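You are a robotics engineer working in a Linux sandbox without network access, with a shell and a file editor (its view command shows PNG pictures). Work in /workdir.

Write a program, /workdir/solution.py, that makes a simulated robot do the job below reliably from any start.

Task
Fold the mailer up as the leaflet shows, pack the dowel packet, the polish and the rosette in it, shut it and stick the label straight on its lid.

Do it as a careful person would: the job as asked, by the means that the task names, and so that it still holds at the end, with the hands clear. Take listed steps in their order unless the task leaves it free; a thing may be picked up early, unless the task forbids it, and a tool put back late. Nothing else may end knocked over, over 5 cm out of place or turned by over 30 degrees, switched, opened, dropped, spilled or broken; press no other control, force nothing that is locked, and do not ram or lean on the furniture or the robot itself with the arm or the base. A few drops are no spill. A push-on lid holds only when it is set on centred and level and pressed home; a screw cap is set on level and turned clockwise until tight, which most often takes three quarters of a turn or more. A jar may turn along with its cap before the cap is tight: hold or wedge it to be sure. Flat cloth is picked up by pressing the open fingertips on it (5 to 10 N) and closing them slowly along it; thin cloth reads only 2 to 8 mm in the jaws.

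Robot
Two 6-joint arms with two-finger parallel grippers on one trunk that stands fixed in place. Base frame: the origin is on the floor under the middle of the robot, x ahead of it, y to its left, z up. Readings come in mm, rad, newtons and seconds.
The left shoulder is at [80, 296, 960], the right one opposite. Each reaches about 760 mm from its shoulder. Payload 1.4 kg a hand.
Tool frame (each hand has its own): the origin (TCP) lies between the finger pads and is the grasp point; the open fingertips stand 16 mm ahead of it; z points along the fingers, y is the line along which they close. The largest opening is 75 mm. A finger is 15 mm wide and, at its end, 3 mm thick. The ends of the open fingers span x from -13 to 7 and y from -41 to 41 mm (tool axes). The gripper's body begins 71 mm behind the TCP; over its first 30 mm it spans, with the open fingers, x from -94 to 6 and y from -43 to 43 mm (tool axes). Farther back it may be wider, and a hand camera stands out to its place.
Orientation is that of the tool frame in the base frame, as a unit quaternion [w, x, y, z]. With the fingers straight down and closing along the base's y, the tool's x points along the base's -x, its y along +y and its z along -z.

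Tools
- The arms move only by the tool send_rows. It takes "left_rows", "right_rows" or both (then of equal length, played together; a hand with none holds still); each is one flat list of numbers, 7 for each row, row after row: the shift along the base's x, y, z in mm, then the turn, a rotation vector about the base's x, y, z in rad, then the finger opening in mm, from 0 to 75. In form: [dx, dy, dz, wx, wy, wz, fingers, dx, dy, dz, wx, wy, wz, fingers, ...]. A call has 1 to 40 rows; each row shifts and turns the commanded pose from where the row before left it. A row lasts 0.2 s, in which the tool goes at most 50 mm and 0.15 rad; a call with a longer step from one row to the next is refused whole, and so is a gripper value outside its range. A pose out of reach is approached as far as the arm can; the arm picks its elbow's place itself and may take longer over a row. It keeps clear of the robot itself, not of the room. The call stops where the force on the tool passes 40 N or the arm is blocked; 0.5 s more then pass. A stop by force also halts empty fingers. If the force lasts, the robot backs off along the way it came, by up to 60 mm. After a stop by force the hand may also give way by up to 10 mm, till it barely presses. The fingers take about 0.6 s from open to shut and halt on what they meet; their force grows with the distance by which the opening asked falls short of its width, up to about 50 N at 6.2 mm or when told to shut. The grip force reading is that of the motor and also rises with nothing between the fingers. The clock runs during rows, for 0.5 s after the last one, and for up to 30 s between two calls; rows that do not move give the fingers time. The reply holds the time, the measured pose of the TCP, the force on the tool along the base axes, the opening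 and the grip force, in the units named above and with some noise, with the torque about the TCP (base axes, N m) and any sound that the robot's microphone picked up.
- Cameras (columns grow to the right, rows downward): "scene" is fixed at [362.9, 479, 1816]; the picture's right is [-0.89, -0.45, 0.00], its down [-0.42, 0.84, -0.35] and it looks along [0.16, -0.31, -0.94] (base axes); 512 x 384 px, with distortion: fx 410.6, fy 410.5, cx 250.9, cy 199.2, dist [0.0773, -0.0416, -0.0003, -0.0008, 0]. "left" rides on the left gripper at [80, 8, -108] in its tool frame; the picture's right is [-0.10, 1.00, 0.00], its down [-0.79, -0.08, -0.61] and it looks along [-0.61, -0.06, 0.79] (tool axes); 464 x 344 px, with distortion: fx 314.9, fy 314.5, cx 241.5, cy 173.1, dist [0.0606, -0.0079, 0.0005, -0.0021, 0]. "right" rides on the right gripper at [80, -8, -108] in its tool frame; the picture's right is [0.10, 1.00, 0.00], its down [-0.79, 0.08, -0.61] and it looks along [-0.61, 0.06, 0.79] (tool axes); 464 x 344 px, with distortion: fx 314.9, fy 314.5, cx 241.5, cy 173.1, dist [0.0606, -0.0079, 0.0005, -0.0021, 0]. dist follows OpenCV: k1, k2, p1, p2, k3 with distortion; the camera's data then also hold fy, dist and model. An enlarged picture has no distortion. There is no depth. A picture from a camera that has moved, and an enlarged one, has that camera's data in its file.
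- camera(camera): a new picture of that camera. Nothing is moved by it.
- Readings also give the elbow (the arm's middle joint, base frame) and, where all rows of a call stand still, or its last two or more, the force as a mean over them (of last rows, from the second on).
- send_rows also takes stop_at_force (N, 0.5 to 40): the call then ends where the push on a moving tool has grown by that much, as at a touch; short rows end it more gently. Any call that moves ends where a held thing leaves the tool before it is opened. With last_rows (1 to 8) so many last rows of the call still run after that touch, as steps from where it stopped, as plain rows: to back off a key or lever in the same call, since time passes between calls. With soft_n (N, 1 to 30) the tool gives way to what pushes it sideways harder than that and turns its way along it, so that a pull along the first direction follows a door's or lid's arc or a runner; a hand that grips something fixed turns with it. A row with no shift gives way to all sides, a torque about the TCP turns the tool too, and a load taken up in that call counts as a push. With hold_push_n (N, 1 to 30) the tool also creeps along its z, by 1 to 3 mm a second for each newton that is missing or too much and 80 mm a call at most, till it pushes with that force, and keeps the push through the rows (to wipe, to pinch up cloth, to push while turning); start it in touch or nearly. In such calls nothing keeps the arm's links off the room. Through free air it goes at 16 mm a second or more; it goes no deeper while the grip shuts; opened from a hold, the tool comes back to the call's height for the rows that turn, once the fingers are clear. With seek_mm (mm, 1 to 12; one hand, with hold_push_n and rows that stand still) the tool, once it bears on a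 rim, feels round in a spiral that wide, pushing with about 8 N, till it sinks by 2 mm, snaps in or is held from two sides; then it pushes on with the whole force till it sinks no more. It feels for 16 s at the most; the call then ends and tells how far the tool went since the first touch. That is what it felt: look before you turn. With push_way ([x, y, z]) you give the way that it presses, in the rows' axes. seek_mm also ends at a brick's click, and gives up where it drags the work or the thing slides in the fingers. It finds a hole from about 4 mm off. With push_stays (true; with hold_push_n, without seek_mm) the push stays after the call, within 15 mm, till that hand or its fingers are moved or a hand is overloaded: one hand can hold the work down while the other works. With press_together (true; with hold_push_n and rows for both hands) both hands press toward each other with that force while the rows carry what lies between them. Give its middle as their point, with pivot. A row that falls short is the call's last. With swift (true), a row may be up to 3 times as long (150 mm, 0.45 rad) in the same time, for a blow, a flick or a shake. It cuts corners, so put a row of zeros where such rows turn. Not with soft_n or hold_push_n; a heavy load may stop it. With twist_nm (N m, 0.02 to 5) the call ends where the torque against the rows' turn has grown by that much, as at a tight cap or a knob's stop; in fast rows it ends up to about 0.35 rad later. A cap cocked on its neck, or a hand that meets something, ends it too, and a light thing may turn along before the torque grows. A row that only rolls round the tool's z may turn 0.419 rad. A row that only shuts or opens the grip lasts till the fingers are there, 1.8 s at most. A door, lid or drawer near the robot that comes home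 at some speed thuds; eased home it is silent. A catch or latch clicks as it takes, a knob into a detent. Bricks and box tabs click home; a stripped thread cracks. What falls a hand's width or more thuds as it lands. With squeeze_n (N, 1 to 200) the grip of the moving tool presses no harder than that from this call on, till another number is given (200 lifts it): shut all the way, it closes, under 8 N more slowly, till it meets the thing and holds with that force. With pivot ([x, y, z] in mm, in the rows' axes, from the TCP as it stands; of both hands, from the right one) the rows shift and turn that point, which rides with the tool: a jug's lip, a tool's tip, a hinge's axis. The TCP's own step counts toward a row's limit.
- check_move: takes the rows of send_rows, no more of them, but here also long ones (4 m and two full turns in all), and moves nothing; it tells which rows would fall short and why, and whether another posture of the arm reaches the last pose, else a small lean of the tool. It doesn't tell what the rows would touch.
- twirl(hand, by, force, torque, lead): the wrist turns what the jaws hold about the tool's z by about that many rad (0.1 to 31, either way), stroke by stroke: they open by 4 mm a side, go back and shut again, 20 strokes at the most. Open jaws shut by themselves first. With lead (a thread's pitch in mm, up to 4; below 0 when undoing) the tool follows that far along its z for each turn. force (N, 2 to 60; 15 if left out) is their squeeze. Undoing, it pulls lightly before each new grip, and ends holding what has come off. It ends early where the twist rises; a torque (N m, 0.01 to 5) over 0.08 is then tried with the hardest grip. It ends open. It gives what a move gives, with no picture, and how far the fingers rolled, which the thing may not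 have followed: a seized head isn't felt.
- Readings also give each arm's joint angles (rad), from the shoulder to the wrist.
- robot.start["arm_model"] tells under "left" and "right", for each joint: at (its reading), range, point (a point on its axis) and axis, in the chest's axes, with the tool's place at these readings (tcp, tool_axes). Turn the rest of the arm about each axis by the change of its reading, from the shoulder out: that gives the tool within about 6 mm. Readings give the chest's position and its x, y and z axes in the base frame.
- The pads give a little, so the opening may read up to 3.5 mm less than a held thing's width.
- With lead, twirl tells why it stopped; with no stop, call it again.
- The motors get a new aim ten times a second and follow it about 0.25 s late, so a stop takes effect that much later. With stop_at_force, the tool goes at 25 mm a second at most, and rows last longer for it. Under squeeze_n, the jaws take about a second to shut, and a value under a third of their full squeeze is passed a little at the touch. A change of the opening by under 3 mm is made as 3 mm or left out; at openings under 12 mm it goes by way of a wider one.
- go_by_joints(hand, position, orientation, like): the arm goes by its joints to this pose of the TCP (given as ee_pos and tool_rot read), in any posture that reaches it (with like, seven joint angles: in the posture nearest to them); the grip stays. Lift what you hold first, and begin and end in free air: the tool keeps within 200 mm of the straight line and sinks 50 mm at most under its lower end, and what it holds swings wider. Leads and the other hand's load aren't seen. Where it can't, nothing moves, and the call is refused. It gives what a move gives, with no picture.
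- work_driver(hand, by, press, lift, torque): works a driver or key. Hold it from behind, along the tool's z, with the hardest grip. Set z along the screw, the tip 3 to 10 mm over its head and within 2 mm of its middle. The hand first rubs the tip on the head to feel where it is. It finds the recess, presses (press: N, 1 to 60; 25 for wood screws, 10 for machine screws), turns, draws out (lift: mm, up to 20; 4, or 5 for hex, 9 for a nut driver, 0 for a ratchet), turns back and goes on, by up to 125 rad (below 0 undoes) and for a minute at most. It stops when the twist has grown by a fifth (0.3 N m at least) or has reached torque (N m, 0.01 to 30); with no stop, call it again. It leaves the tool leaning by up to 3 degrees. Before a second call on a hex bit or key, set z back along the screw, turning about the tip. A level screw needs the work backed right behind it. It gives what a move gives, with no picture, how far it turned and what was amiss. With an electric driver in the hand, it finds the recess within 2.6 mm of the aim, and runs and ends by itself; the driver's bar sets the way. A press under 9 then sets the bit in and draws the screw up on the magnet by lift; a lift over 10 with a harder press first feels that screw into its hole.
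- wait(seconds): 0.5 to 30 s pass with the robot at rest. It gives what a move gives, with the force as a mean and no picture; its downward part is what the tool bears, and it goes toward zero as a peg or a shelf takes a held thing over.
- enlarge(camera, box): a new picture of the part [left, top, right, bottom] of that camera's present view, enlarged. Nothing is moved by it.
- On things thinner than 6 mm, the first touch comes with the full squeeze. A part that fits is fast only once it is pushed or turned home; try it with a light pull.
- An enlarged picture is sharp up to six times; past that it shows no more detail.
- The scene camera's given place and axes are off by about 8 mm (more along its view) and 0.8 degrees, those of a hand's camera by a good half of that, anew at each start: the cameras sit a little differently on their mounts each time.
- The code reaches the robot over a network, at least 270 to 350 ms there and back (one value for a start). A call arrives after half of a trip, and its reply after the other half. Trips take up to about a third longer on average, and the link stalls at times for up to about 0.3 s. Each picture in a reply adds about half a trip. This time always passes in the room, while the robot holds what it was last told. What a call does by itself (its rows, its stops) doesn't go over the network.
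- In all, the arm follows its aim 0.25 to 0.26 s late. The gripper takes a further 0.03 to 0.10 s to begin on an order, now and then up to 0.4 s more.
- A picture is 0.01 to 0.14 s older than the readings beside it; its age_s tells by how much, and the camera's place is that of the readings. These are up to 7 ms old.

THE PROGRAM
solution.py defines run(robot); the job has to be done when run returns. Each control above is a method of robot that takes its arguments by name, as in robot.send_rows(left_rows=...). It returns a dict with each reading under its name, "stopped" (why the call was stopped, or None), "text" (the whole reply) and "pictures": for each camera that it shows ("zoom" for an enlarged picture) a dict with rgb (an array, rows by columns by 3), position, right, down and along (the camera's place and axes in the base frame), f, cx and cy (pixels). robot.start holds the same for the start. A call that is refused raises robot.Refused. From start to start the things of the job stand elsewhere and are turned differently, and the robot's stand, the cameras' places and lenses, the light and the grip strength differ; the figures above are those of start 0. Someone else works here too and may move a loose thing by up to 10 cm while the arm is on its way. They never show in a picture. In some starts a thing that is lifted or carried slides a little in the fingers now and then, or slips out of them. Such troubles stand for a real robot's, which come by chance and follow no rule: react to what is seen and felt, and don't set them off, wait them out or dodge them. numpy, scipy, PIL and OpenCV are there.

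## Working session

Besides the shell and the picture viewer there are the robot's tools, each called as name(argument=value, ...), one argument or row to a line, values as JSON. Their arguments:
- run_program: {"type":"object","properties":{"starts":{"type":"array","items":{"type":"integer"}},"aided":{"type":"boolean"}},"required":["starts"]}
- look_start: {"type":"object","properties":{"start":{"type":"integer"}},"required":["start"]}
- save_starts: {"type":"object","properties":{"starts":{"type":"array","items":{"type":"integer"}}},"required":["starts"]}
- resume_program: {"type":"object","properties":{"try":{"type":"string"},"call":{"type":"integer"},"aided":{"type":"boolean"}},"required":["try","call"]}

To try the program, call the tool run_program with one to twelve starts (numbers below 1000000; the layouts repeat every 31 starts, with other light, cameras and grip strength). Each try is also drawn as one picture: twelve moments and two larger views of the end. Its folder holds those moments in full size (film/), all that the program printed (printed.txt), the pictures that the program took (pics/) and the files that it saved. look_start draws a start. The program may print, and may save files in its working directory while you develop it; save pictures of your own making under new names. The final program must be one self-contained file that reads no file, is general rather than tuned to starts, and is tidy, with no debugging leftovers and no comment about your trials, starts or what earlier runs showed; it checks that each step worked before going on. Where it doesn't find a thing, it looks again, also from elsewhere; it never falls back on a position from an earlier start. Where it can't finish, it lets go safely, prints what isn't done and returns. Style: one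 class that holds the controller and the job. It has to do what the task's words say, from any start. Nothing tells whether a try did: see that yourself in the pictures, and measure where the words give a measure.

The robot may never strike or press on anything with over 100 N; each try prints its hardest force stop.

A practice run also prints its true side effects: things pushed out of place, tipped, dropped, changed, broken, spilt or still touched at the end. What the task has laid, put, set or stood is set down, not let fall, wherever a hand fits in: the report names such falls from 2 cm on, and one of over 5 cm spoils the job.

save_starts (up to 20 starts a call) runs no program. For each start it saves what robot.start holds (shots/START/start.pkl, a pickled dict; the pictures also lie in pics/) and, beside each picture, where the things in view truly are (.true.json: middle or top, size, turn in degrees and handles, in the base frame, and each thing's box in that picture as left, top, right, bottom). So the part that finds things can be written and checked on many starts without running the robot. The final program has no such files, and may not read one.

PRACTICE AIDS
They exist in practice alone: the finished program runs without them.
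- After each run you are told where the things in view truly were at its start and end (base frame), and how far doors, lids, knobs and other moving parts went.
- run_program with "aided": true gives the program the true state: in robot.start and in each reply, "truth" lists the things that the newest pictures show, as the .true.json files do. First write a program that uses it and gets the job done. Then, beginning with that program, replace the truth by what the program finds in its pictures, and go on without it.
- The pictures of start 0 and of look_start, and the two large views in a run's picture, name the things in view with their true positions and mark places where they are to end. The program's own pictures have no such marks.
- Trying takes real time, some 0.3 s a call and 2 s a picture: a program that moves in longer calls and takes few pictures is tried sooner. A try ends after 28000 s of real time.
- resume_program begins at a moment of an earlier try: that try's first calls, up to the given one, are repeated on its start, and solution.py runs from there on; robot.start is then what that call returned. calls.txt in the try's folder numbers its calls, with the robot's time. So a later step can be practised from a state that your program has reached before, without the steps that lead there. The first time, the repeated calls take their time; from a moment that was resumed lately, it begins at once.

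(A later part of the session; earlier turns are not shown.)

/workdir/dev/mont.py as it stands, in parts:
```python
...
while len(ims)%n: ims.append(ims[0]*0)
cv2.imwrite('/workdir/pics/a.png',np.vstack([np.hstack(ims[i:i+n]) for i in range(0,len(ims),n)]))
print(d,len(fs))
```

```bash
cd /workdir/dev; cat src/45_inspect.py wrap.py exp2.py; ls ../runs/071_start20/ ../runs/071_start20/pics | head -60; ls ../runs/070_start20
```

```text
    # ---------------------------------------------------------------- inspecting the folds

    def likeness(self, pics, fit):
        """How well a fit explains the pictures' edges and their card-coloured parts."""
        total, frames = (fit["hit"] - 0.5).sum(), panel_frames(fit["angles"])
        for pic, (eye, R) in zip(pics, fit["cameras"]):
            if "card" not in pic:
                uv = np.argwhere(pic["hidden"][::7, ::7] == 0)[:, ::-1] * 7.0
                _, red, yellow = self.tints(pic)
                card = np.clip(np.minimum(red / 0.08, yellow / 0.12), 0, 1)
                pic["card"] = rays(uv, pic) @ pic["R"], sample(card, uv) - 0.5
            total += 0.6 * pic["card"][1][cast(eye, pic["card"][0] @ R.T, frames)[0] >= 0].sum()
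        return total

    def match(self, pics, starts, names):
        """The fit that explains the pictures best; where a panel fits badly, its crease is tried at other angles."""
        def attempt(start, reaches, shift):
            angles, hinges = dict(start["angles"]), {}
            for side in SIDES:
                angles.update(side_wall(side, angles[f"{side} outer wall"], bend_of(angles, side)))
            for name in creases:
                caught = name.endswith("ear") and locked(angles, name.split()[0])
                if not caught and (name in names or max(abs(angles[n]) for n in (name, name.replace("inner wall", "wall top"))) > 3):
                    hinges[name] = 5
            fit = self.fit_edges(pics, reaches, shift, hinges, {**start, "angles": angles})
            return {**fit, "score": self.likeness(pics, fit)}

        creases = [name for name in NAMES[1:] if not name.endswith("top")]
        best = max((attempt(start, (16, 10, 6, 3, 2), (6, 2)) for start in starts), key=lambda fit: fit["score"])
        for name in creases * 2:
            own, carried = best["hit"][best["panel"] == NAMES.index(name)], best["hit"][RIDES[name][best["panel"]]]
            if all(hits.sum() >= 0.6 * len(hits) - 1 for hits in (own, carried)) and (len(own) > 5 or name not in names):
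                continue
            lever = ((RIM[RIDES[name][OWNER]] - PANELS[name]["hinge"]) @ PANELS[name]["out"]).max()
            angles = np.arange(-12 * name.endswith("ear"), 116, np.clip(1100 / lever, 7, 16))
            if name.endswith("inner wall"):
                angles = np.arange(0, 181, 15) - best["angles"][name.replace("inner wall", "wall top")]
            fits = [attempt({**best, "angles": {**best["angles"], name: a}}, (9, 3), (1, 0.3)) for a in angles]
            fit = attempt(max(fits, key=lambda fit: fit["score"]), (9, 5, 3, 2), (3, 1))
            if fit["score"] > best["score"] + 3:
                best = fit
        return attempt(best, (3, 2), (3, 1))

    def viewpoints(self, names):
        """Hands and postures from which these flaps show their angles well, the best first."""
        M, origin = box_frame(self.place)
        frames, groups = panel_frames(self.angles), {True: [], False: []}
        for name, (R, t) in frames.items():
            rim = PANELS[name]["rim"][::3] @ R.T + t
            groups[bool(set(PANELS[name]["chain"]) & set(names))].append(np.c_[rim, np.tile(R[:, 2], (len(rim), 1))])
        anchor = np.concatenate(groups[False])
        flaps, found = np.concatenate(groups[True] or [anchor]), []
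        liking = (0, 1, 1, 0.3) if names else (0, 0.5, 0.9, 1)
        for hand in SIDES:
            q, eyes, Rs = self.views(hand, origin + M @ flaps[:, :3].mean(0), 40, (250, 430), 2000)
            eyes, Rs = (eyes - origin) @ M, M.T @ Rs
            sights = flaps[:, :3] - eyes[:, None]
            facing = np.abs(dot(unit(sights), flaps[:, 3:]))
            worth = self.in_view(hand, flaps[:, :3], eyes, Rs) * np.interp(facing, (0.2, 0.4, 0.75, 1), liking)
            worth *= np.interp(np.linalg.norm(sights, axis=-1), (250, 500), (1, 0.4))
            worth *= (0.3 + np.minimum(self.in_view(hand, anchor[:, :3], eyes, Rs).mean(1), 0.7))[:, None]
            for i in np.argsort(-worth.mean(1))[:25]:
                clear = cast(eyes[i], sights[i], frames)[1] > 0.96
                found.append(((worth[i] * clear).mean() - 0.03 * np.abs(q[i] - self.aim[hand]).max(), hand, q[i]))
        return [view[1:] for view in sorted(found, key=lambda view: -view[0])]

    def inspect(self, *outcomes):
        """Find the mailer's place and folds, from above and if need be with a hand's camera; outcomes are guesses."""
        names, tried = list({name for outcome in outcomes for name in outcome if not name.endswith("top")}), []
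        starts = [dict(place=self.place, angles={**self.angles, **outcome}) for outcome in (*outcomes, {})]
        self.park(*SIDES)
        pics = [self.zoom(box_frame(self.place)[1] + 30 * Z, 560)]
        fit = max((self.fit_edges(pics, (16, 10, 6, 3, 2), (8, 3), start=start) for start in starts),
                  key=lambda fit: fit["hit"].sum())
        if fit["hit"].mean() < 0.4:
            found = self.find_blank(self.zoom(box_frame(self.place)[1], 900), np.arange(-48, 49, 4) + self.place[2])
            if found is not None:
                starts += [{**start, "place": found} for start in starts]
                pics = [self.zoom(box_frame(found)[1] + 30 * Z, 560)]
        while True:
            fit = self.match(pics, starts, names)
            doubtful = [name for name in names if fit["spread"].get(name, 0) > 2 + 3 * ("inner" in name)
                        or fit["angles"][name] < 25 and "inner" not in name and not tried
                        or fit["hit"][RIDES[name][fit["panel"]]].sum() < 0.5 * RIDES[name][fit["panel"]].sum()]
            self.note("match", len(pics), fit["hit"].mean() * 100, fit["score"], doubtful)
            if fit["hit"].mean() > 0.5:
                self.place, self.angles = fit["place"], fit["angles"]
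                if not doubtful or len(tried) == 2:
                    return
            if len(tried) == 4 or not self.look_over(doubtful, tried):
                if fit["hit"].mean() > 0.5:
                    return
                raise Failure("the mailer cannot be made out")
            pics.append(self.look(tried[-1][0]))
            starts = [fit] + [{**start, "place": self.place} for start in starts[:len(outcomes) + 1]]

    def look_over(self, names, tried):
        """Take a hand's camera to a view of these flaps that is not among those tried."""
        for hand, q in self.viewpoints(names):
            if not any(hand == other and np.abs(q - done).max() < 0.4 for other, done in tried):
                try:
                    self.park(OTHER[hand])
                    self.travel(hand, q, 75)
                except Failure:
                    continue
                tried.append((hand, q))
                return True
        return False

    def refine(self, hand):
        """Till a hand is parked, correct its calibration by how its own camera sees the mailer."""
        pic = self.look(hand)
        fit = self.fit_edges([pic], (14, 9, 6, 4, 3, 2))
        (eye, R), (M, origin), tip = fit["cameras"][0], box_frame(self.place), self.pose(hand)[0]
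        error = origin + M @ (eye + R @ ((tip - pic["at"]) @ pic["R"])) - tip
        self.note("refine", hand, error @ M, fit["hit"].sum(), len(fit["hit"]))
        if fit["hit"].sum() > max(20, 0.55 * len(fit["hit"])) and np.linalg.norm(error) < 9:
            self.fix[hand][6:9] += error
            self.corrected[hand] += error
import pickle,json,sys,os,time,traceback,glob,subprocess
from job import *
def fmt(x):
    if isinstance(x,(np.ndarray,float,np.floating)): return np.round(x,1).tolist()
    return x
LOC={'mailer':(0,0),'mailer back wall':(0,78.2),'mailer front wall':(0,-77.8),'mailer lid':(0,154.4)}
for s_,n_ in((1,'right'),(-1,'left')):
    for k_,v_ in{'back ear':(112,76.7),'front ear':(112.2,-76.6),'inner wall':(178.8,0),'outer wall':(120,0),'wall top':(149.8,0),'lid wing':(101,155.4)}.items():LOC[f'mailer {n_} {k_}']=(s_*v_[0],v_[1])
def truepose(T):
    T=[t for t in T if t['name'] in LOC and t['centre'][2]<743]
    a=np.array([complex(*LOC[t['name']]) for t in T]);b=np.array([complex(*t['centre'][:2]) for t in T])
    z=((b-b.mean())*np.conj(a-a.mean())).sum();z/=abs(z);o=b.mean()-z*a.mean();return vec(o.real,o.imag,np.degrees(np.angle(z)))
STD={'time','chest position','chest axes'}|{h+'_'+k for h in SIDES for k in('ee_pos','tool_rot','wrist_force','moment','gripper_width','grip_force','joint angles','elbow')}
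def short(n): return ''.join(w[0] for w in n.split())
def pname(t): return t['name'][7:].replace('lid wing','wing').replace('lid tuck','tuck').replace('tuck flap','tuck')
def upgrade(s):
    for k,v in dict(away=['right','left'],corrected={h:0*Z for h in SIDES},best=dict(s.angles),tries=Counter(),clicks=0,packed={}).items(): s.__dict__.setdefault(k,v)
class Dev(MailerJob):
    def __init__(s,robot,resume=None):
        f=open('log.txt','w')
        if resume:
            s.__dict__.update(pickle.load(open(glob.glob(f'/workdir/runs/{resume[0]}*/st_{resume[1]}.pkl')[0],'rb')));s.robot=robot
            if s.feeder is None: s.feeder=np.zeros((0,3))
            s.map_room();upgrade(s)
            if 'friction' not in s.__dict__: s.friction={h:FRICTION.copy() for h in SIDES};s.doubt={h:np.diag(DOUBT**2) for h in SIDES}
        else:
            s.n=0;s.truth={};s.fresh=[];super().__init__(robot);s.upd(robot.start)
        s.f=f;s.keep=True
    def upd(s,r):
        if r.get('truth'): s.fresh=[t['name'] for t in r['truth']]
        for t in r.get('truth') or []: s.truth[t['name']]=t
    def say(s,*a): print(f'[{s.n}]',*map(fmt,a),file=s.f,flush=True)
    note=say
    def mark(s,name=''):
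        pickle.dump({k:v for k,v in s.__dict__.items() if k not in('robot','f','room')},open(f'st_{s.n}.pkl','wb'));s.say('MARK',name,'t',s.now['time'])
    def call(s,name,**k):
        before={h:s.joints(h) for h in SIDES};r=super().call(name,**k);s.n+=1;s.upd(r)
        if name=='send_rows' and getattr(s,'verbose',0):
            for h in SIDES:
                if h+'_rows' in k:
                    D=lambda a:' '.join(f'{v:5.2f}' for v in np.degrees(a));q=s.joints(h);M,o=box_frame(s.place)
                    s.say(h[0],len(k[h+'_rows'])//7,'dq',D(q-before[h]),'| lag',D(s.command[h]-q),'| e',D(s.aim[h]-s.links(h)),'| w',D(s.friction[h]),(s.pose(h)[0]-s.goal(h)[0])@M)
        if r.get('stopped'): s.say('STOPPED',r['stopped'])
        for l in r['text'].split('\n'):
            if name=='send_rows' and l.split(':')[0] not in STD and 'joints allow' not in l and 'mean force' not in l and 'stops so far' not in l and 'stopped in' not in l: s.say('TEXT',l[:300])
        return r
    def play(s,plans,**k):
        s.lastplan=[a for a,_ in list(plans.values())[0]]
        return super().play(plans,**k)
    def look(s,hand=None,box=None):
        pic=super().look(hand,box)
        if s.keep:
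            name=f"p{s.n:04d}{(hand or 's')[0]}"
            cv2.imwrite(name+'.png',pic['rgb'][:,:,::-1])
            d={k:v for k,v in pic.items() if k not in('rgb','warmth','light','hidden')}
            d.update(hidden=cv2.imencode('.png',pic['hidden'])[1],truth={n:s.truth[n] for n in s.fresh},place=s.place,angles=dict(s.angles),poses={h:(*s.pose(h),s.width(h),s.links(h)) for h in SIDES})
            pickle.dump(d,open(name+'.pic','wb'))
        return pic
    def tang(s):
        return ' '.join(short(pname(t))+'='+str(int(t['now'])) for t in s.truth.values() if t.get('now') and t['name'] in s.fresh)
    def take_truth(s):
        for t in s.truth.values():
            if 'now' in t and pname(t) in s.angles and t['name'] in s.fresh: s.angles[pname(t)]=float(t['now'])
    def st(s,h,tag=''):
        p,R=s.pose(h);g,G=s.goal(h);M,o=box_frame(s.place)
        s.say(tag,h[0],'tipM',(p-o)@M,'err',(p-g)@M,'rerr',np.degrees(np.linalg.norm(log(R@G.T))),'F',s.force(h)@M,'g',s.width(h))
    def tq(s,h,tag=''):
        q=s.joints(h);p,R,pts,ax=s.forward(h,q);J=np.vstack([cross(ax,p-pts).T/1000,ax.T]);t=-J.T@np.r_[s.force(h),s.now[h+'_moment']];lag=s.command[h]-q
        s.say(tag,h[0],'lag',np.degrees(lag),'tq',np.round(t,2).tolist(),'K',(t/lag).round().tolist(),'F',s.force(h))
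    def W(s,p,R=None,g=None,F=None):
        M,o=box_frame(s.place)
        return (None if p is None else o+M@vec(*p),None if R is None else M@R,g,None if F is None else M@vec(*F))
    def snap(s,name='',p=(0,0,20),w=420):
        pic=s.zoom(s.W(p)[0],w);t=s.truth.get('mailer inside');s.say(name,s.tang(),'| in',t and (t.get('top'),t['yaw']));return pic
    def watch(s):
        if getattr(s,'watching',0): s.peek('')
    def peek(s,tag='peek'):
        if getattr(s,'peeking',1): s.snap(tag,w=520,p=(0,30,30))
    def check(s,*outcomes):
        t=time.process_time();s.inspect(*outcomes);s.say('seen',s.place,' '.join(f'{short(n)}={a:.0f}' for n,a in s.angles.items() if abs(a)>.5),'| true',s.tang(),s.tplace(),round(time.process_time()-t,1))
    def tplace(s):
        t=s.truth.get('mailer inside');m=s.truth.get('mailer');return t and (t.get('top') or t.get('centre'),t['yaw']),m and (m['centre'],m['yaw'])
def loadpic(f):
    d=pickle.load(open(f[:-4]+'.pic','rb'));d['rgb']=cv2.imread(f[:-4]+'.png')[:,:,::-1].copy();d['hidden']=cv2.imdecode(d['hidden'],0)
    rgb=cv2.GaussianBlur(d['rgb'].astype(np.float32),(0,0),.7);d['warmth']=1.25*rgb[...,0]-rgb[...,2];d['light']=100*np.log(rgb.mean(2)+20)
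    return d
def loadstate(run,n):
    s=Dev.__new__(Dev);s.__dict__.update(pickle.load(open(glob.glob(f'/workdir/runs/{run}*/st_{n}.pkl')[0],'rb')));s.f=sys.stdout;upgrade(s);s.map_room();return s

from exp import *
def report(b):
    b.say('room',b.edge,b.end,b.label and (fmt(b.label[0]),round(b.label[1],1)),{n:(fmt(t['middle']),t['yaw']) for n,t in b.things.items()},len(b.clutter))
    b.say('true',{n:(t['centre'],t['yaw']) for n,t in b.truth.items() if n in (*THINGS,'label')})
def labeltest(b,h='right',tilt=52,d=14):
    def shot(tag,p,w=260):
        b.zoom(p,w);b.say(tag,b.truth.get('label') if 'label' in b.fresh else None,'tip',b.pose(h)[0],'F',b.force(h),'g',b.width(h))
    def side(p):
        o=OTHER[h];pic=b.look(o);u,v=project(p,pic);u=np.clip(u,90,370);v=np.clip(v,70,270);b.look(o,(u-90,v-67,u+90,v+67))
    def stand(p,look):
        o=OTHER[h];q,eyes,Rs=b.views(o,p,5,(260,380),20000);i=np.argmax(Rs[:,:,2]@look);b.travel(o,q[i],75)
    q,_,Rs=b.views(h,b.label[0],10,(200,260));b.travel(h,q[np.argmin(Rs[:,2,2])],75);pic=b.look(h);f=b.find_label(pic);b.say('near',f,b.truth.get('label'))
    if f: b.note_label(f)
    c,yaw=b.label;e=-turn(Z,yaw)@X
    b.feeder=np.zeros((0,3));b.map_room()
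    tip=c-(40-d)*e
    flip=max((1,-1),key=lambda f:b.solve(h,tip,pusher(e,tilt,0,f))[1]);R=pusher(e,tilt,0,flip);b.say('flip',flip)
    b.go(h,tip-45*e+45*Z,R,34)
    try: stand(tip+20*e,unit(vec(.3,-1,-.2)))
    except Exception: b.say(traceback.format_exc())
    b.move(h,(tip-30*e,),exact=2);shot('before',c)
    b.move(h,(tip,),step=8,exact=1.5);shot('round',c);side(tip)
    b.move(h,(None,None,0),rest=3);shot('closed',c);side(tip);b.mark('gripped')
    for s in (45,65,85):
        b.move(h,(c-40*e+s*e+(s-d)*(-e*cos(45)+Z*sin(45)),),step=5);shot(f'peel {s}',c);side(tip+20*e+20*Z)
    b.move(h,(b.goal(h)[0]+35*Z,),step=8);shot('up',c+60*Z);side(b.goal(h)[0]);b.mark('peeled')
    b.park(OTHER[h])
    far=b.W((0,0,3))[0];e=unit((far-b.chain[h]['foot'])*[1,1,0]);far=far+30*e;R=pusher(e,tilt,0,flip);L=80-d;a=90-tilt
    b.say('target centre',far-40*e,heading(e))
    b.go(h,far+L*(-e*cos(a)+Z*sin(a))+45*Z,R,load=60)
    try: stand(far-40*e+20*Z,unit(-cross(Z,e)-.2*Z))
    except Exception: b.say(traceback.format_exc())
    b.move(h,(far+L*(-e*cos(a)+Z*sin(a))+15*Z,),exact=1.5);shot('hover',far-40*e);side(far-40*e)
    for k in (a,a*.6,a*.3,3):
        b.move(h,(far+L*(-e*cos(k)+Z*sin(k)),),step=5,exact=2 if k>5 else None);shot(f'lay {k}',far-40*e);side(far-40*e)
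    b.mark('laid')
    t=b.goal(h)[0];b.move(h,(t+flip*R[:,1]*8,None,16),step=3,rest=2);shot('open',far-40*e);side(far-40*e)
    for back in (12,30):
        b.move(h,(t+flip*R[:,1]*8-back*e,),step=3);shot(f'back {back}',far-40*e);side(far-40*e)
    b.move(h,(t-50*e+50*Z,));shot('away',far-40*e);side(far-40*e);b.mark('left')
../runs/071_start20/:
calls.txt
film
film.png
log.txt
p0888l.pic
p0888l.png
p0893r.pic
p0893r.png
p0911s.pic
p0911s.png
p0914s.pic
p0914s.png
p0917s.pic
p0917s.png
p0920s.pic
p0920s.png
p0923s.pic
p0923s.png
p0926s.pic
p0926s.png
p0934s.pic
p0934s.png
p0936l.pic
p0936l.png
p0941r.pic
p0941r.png
p0960s.pic
p0960s.png
p0962l.pic
p0962l.png
p0967r.pic
p0967r.png
p0985s.pic
p0985s.png
pics
printed.txt
solution.py
st_931.pkl
st_934.pkl
st_958.pkl
st_960.pkl
st_983.pkl
st_985.pkl

../runs/071_start20/pics:
1005_zoom.json
1005_zoom.png
1007_left.json
1007_left.png
1013_right.json
1013_right.png
1032_zoom.json
1032_zoom.png
1034_left.json
1034_left.png
1039_right.json
1039_right.png
1058_zoom.json
1058_zoom.png
calls.txt
film
film.png
log.txt
p0003s.pic
p0003s.png
p0004s.pic
p0004s.png
p0005s.pic
p0005s.png
p0007l.pic
p0007l.png
p0009l.pic
p0009l.png
p0011l.pic
p0011l.png
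p0013l.pic
p0013l.png
p0015l.pic
p0015l.png
p0018l.pic
p0018l.png
p0020l.pic
p0020l.png
p0022l.pic
p0022l.png
p0024l.pic
p0024l.png
p0026l.pic
p0026l.png
p0029r.pic
p0029r.png
p0031r.pic
p0031r.png
p0033r.pic
p0033r.png
p0035r.pic
p0035r.png
p0037r.pic
p0037r.png
p0039r.pic
p0039r.png
p0041r.pic
p0041r.png
p0043r.pic
p0043r.png
p0045r.pic
p0045r.png
p0047r.pic
p0047r.png
p0049s.pic
p0049s.png
p0050s.pic
p0050s.png
p0052r.pic
p0052r.png
p0059s.pic
p0059s.png
p0061s.pic
p0061s.png
p0062l.pic
p0062l.png
p0063l.pic
p0063l.png
p0065s.pic
p0065s.png
p0066l.pic
p0066l.png
p0067l.pic
p0067l.png
p0069s.pic
p0069s.png
p0070l.pic
p0070l.png
p0071l.pic
p0071l.png
p0073s.pic
p0073s.png
p0074l.pic
p0074l.png
p0075l.pic
p0075l.png
p0077s.pic
p0077s.png
p0078l.pic
p0078l.png
p0079l.pic
p0079l.png
p0081s.pic
p0081s.png
p0082l.pic
p0082l.png
p0083l.pic
p0083l.png
p0090s.pic
p0090s.png
p0091l.pic
p0091l.png
p0092l.pic
p0092l.png
p0094s.pic
p0094s.png
p0095l.pic
p0095l.png
p0096l.pic
p0096l.png
p0098s.pic
p0098s.png
p0099l.pic
p0099l.png
p0100l.pic
p0100l.png
p0102s.pic
p0102s.png
p0103l.pic
p0103l.png
p0104l.pic
p0104l.png
p0106s.pic
p0106s.png
p0107l.pic
p0107l.png
p0108l.pic
p0108l.png
p0110s.pic
p0110s.png
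p0111l.pic
p0111l.png
p0112l.pic
p0112l.png
p0114s.pic
p0114s.png
p0115l.pic
p0115l.png
p0116l.pic
p0116l.png
p0118s.pic
p0118s.png
p0119l.pic
p0119l.png
p0120l.pic
p0120l.png
p0122s.pic
p0122s.png
p0123l.pic
p0123l.png
p0124l.pic
p0124l.png
pics
printed.txt
solution.py
st_108.pkl
st_124.pkl
st_50.pkl
st_67.pkl
st_83.pkl
```

```bash
cd /workdir/dev; cat mont.py; python3 - <<'E'
import cv2,numpy as np,glob
R='/workdir/runs/070_start20/'
fs=['p0063l','p0067l','p0071l','p0075l','p0079l','p0083l','p0092l','p0096l','p0100l','p0108l','p0112l','p0124l']
ims=[cv2.resize(cv2.imread(R+f+'.png'),(320,240)) for f in fs]
for i,f in zip(ims,fs): cv2.putText(i,f,(4,14),0,.5,(0,255,255),1)
cv2.imwrite('/workdir/pics/a.png',np.vstack([np.hstack(ims[i:i+4]) for i in range(0,12,4)]))
R='/workdir/runs/071_start20/'
fs=['p0911s','p0917s','p0926s','p0934s','p0960s','p0985s']
ims=[cv2.imread(R+f+'.png') for f in fs];print([i.shape for i in ims])
ims=[cv2.resize(i,(480,360)) for i in ims]
for i,f in zip(ims,fs): cv2.putText(i,f,(4,14),0,.5,(0,255,255),1)
cv2.imwrite('/workdir/pics/b.png',np.vstack([np.hstack(ims[i:i+3]) for i in range(0,6,3)]))
E
grep -n "^\[9[0-3][0-9]\]" ../runs/071_start20/log.txt | grep -i "text\|stop" | head; sed -n '/^\[892\]/,/^\[931\]/p' ../runs/071_start20/log.txt | grep peek
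```

```text
import sys,cv2,numpy as np,glob,os
# mont.py run pattern cols width
d=sorted(glob.glob('/workdir/runs/*'))[-1] if sys.argv[1]=='-' else glob.glob(f'/workdir/runs/{sys.argv[1]}*')[0]
fs=[f for p in sys.argv[2].split(',') for f in sorted(glob.glob(d+'/'+p+'.png'))];n=int(sys.argv[3]);w=int(sys.argv[4])
ims=[]
for f in fs:
    i=cv2.resize(cv2.imread(f),(w,w*3//4),interpolation=cv2.INTER_AREA if w<464 else cv2.INTER_CUBIC)
    i=(255*(i/255.)**.75).astype(np.uint8)
    cv2.putText(i,os.path.basename(f)[:-4],(3,14),0,.5,(0,255,255),1);ims.append(i)
while len(ims)%n: ims.append(ims[0]*0)
cv2.imwrite('/workdir/pics/a.png',np.vstack([np.hstack(ims[i:i+n]) for i in range(0,len(ims),n)]))
print(d,len(fs))
[(384, 512, 3), (384, 512, 3), (384, 512, 3), (384, 512, 3), (384, 512, 3), (384, 512, 3)]
```

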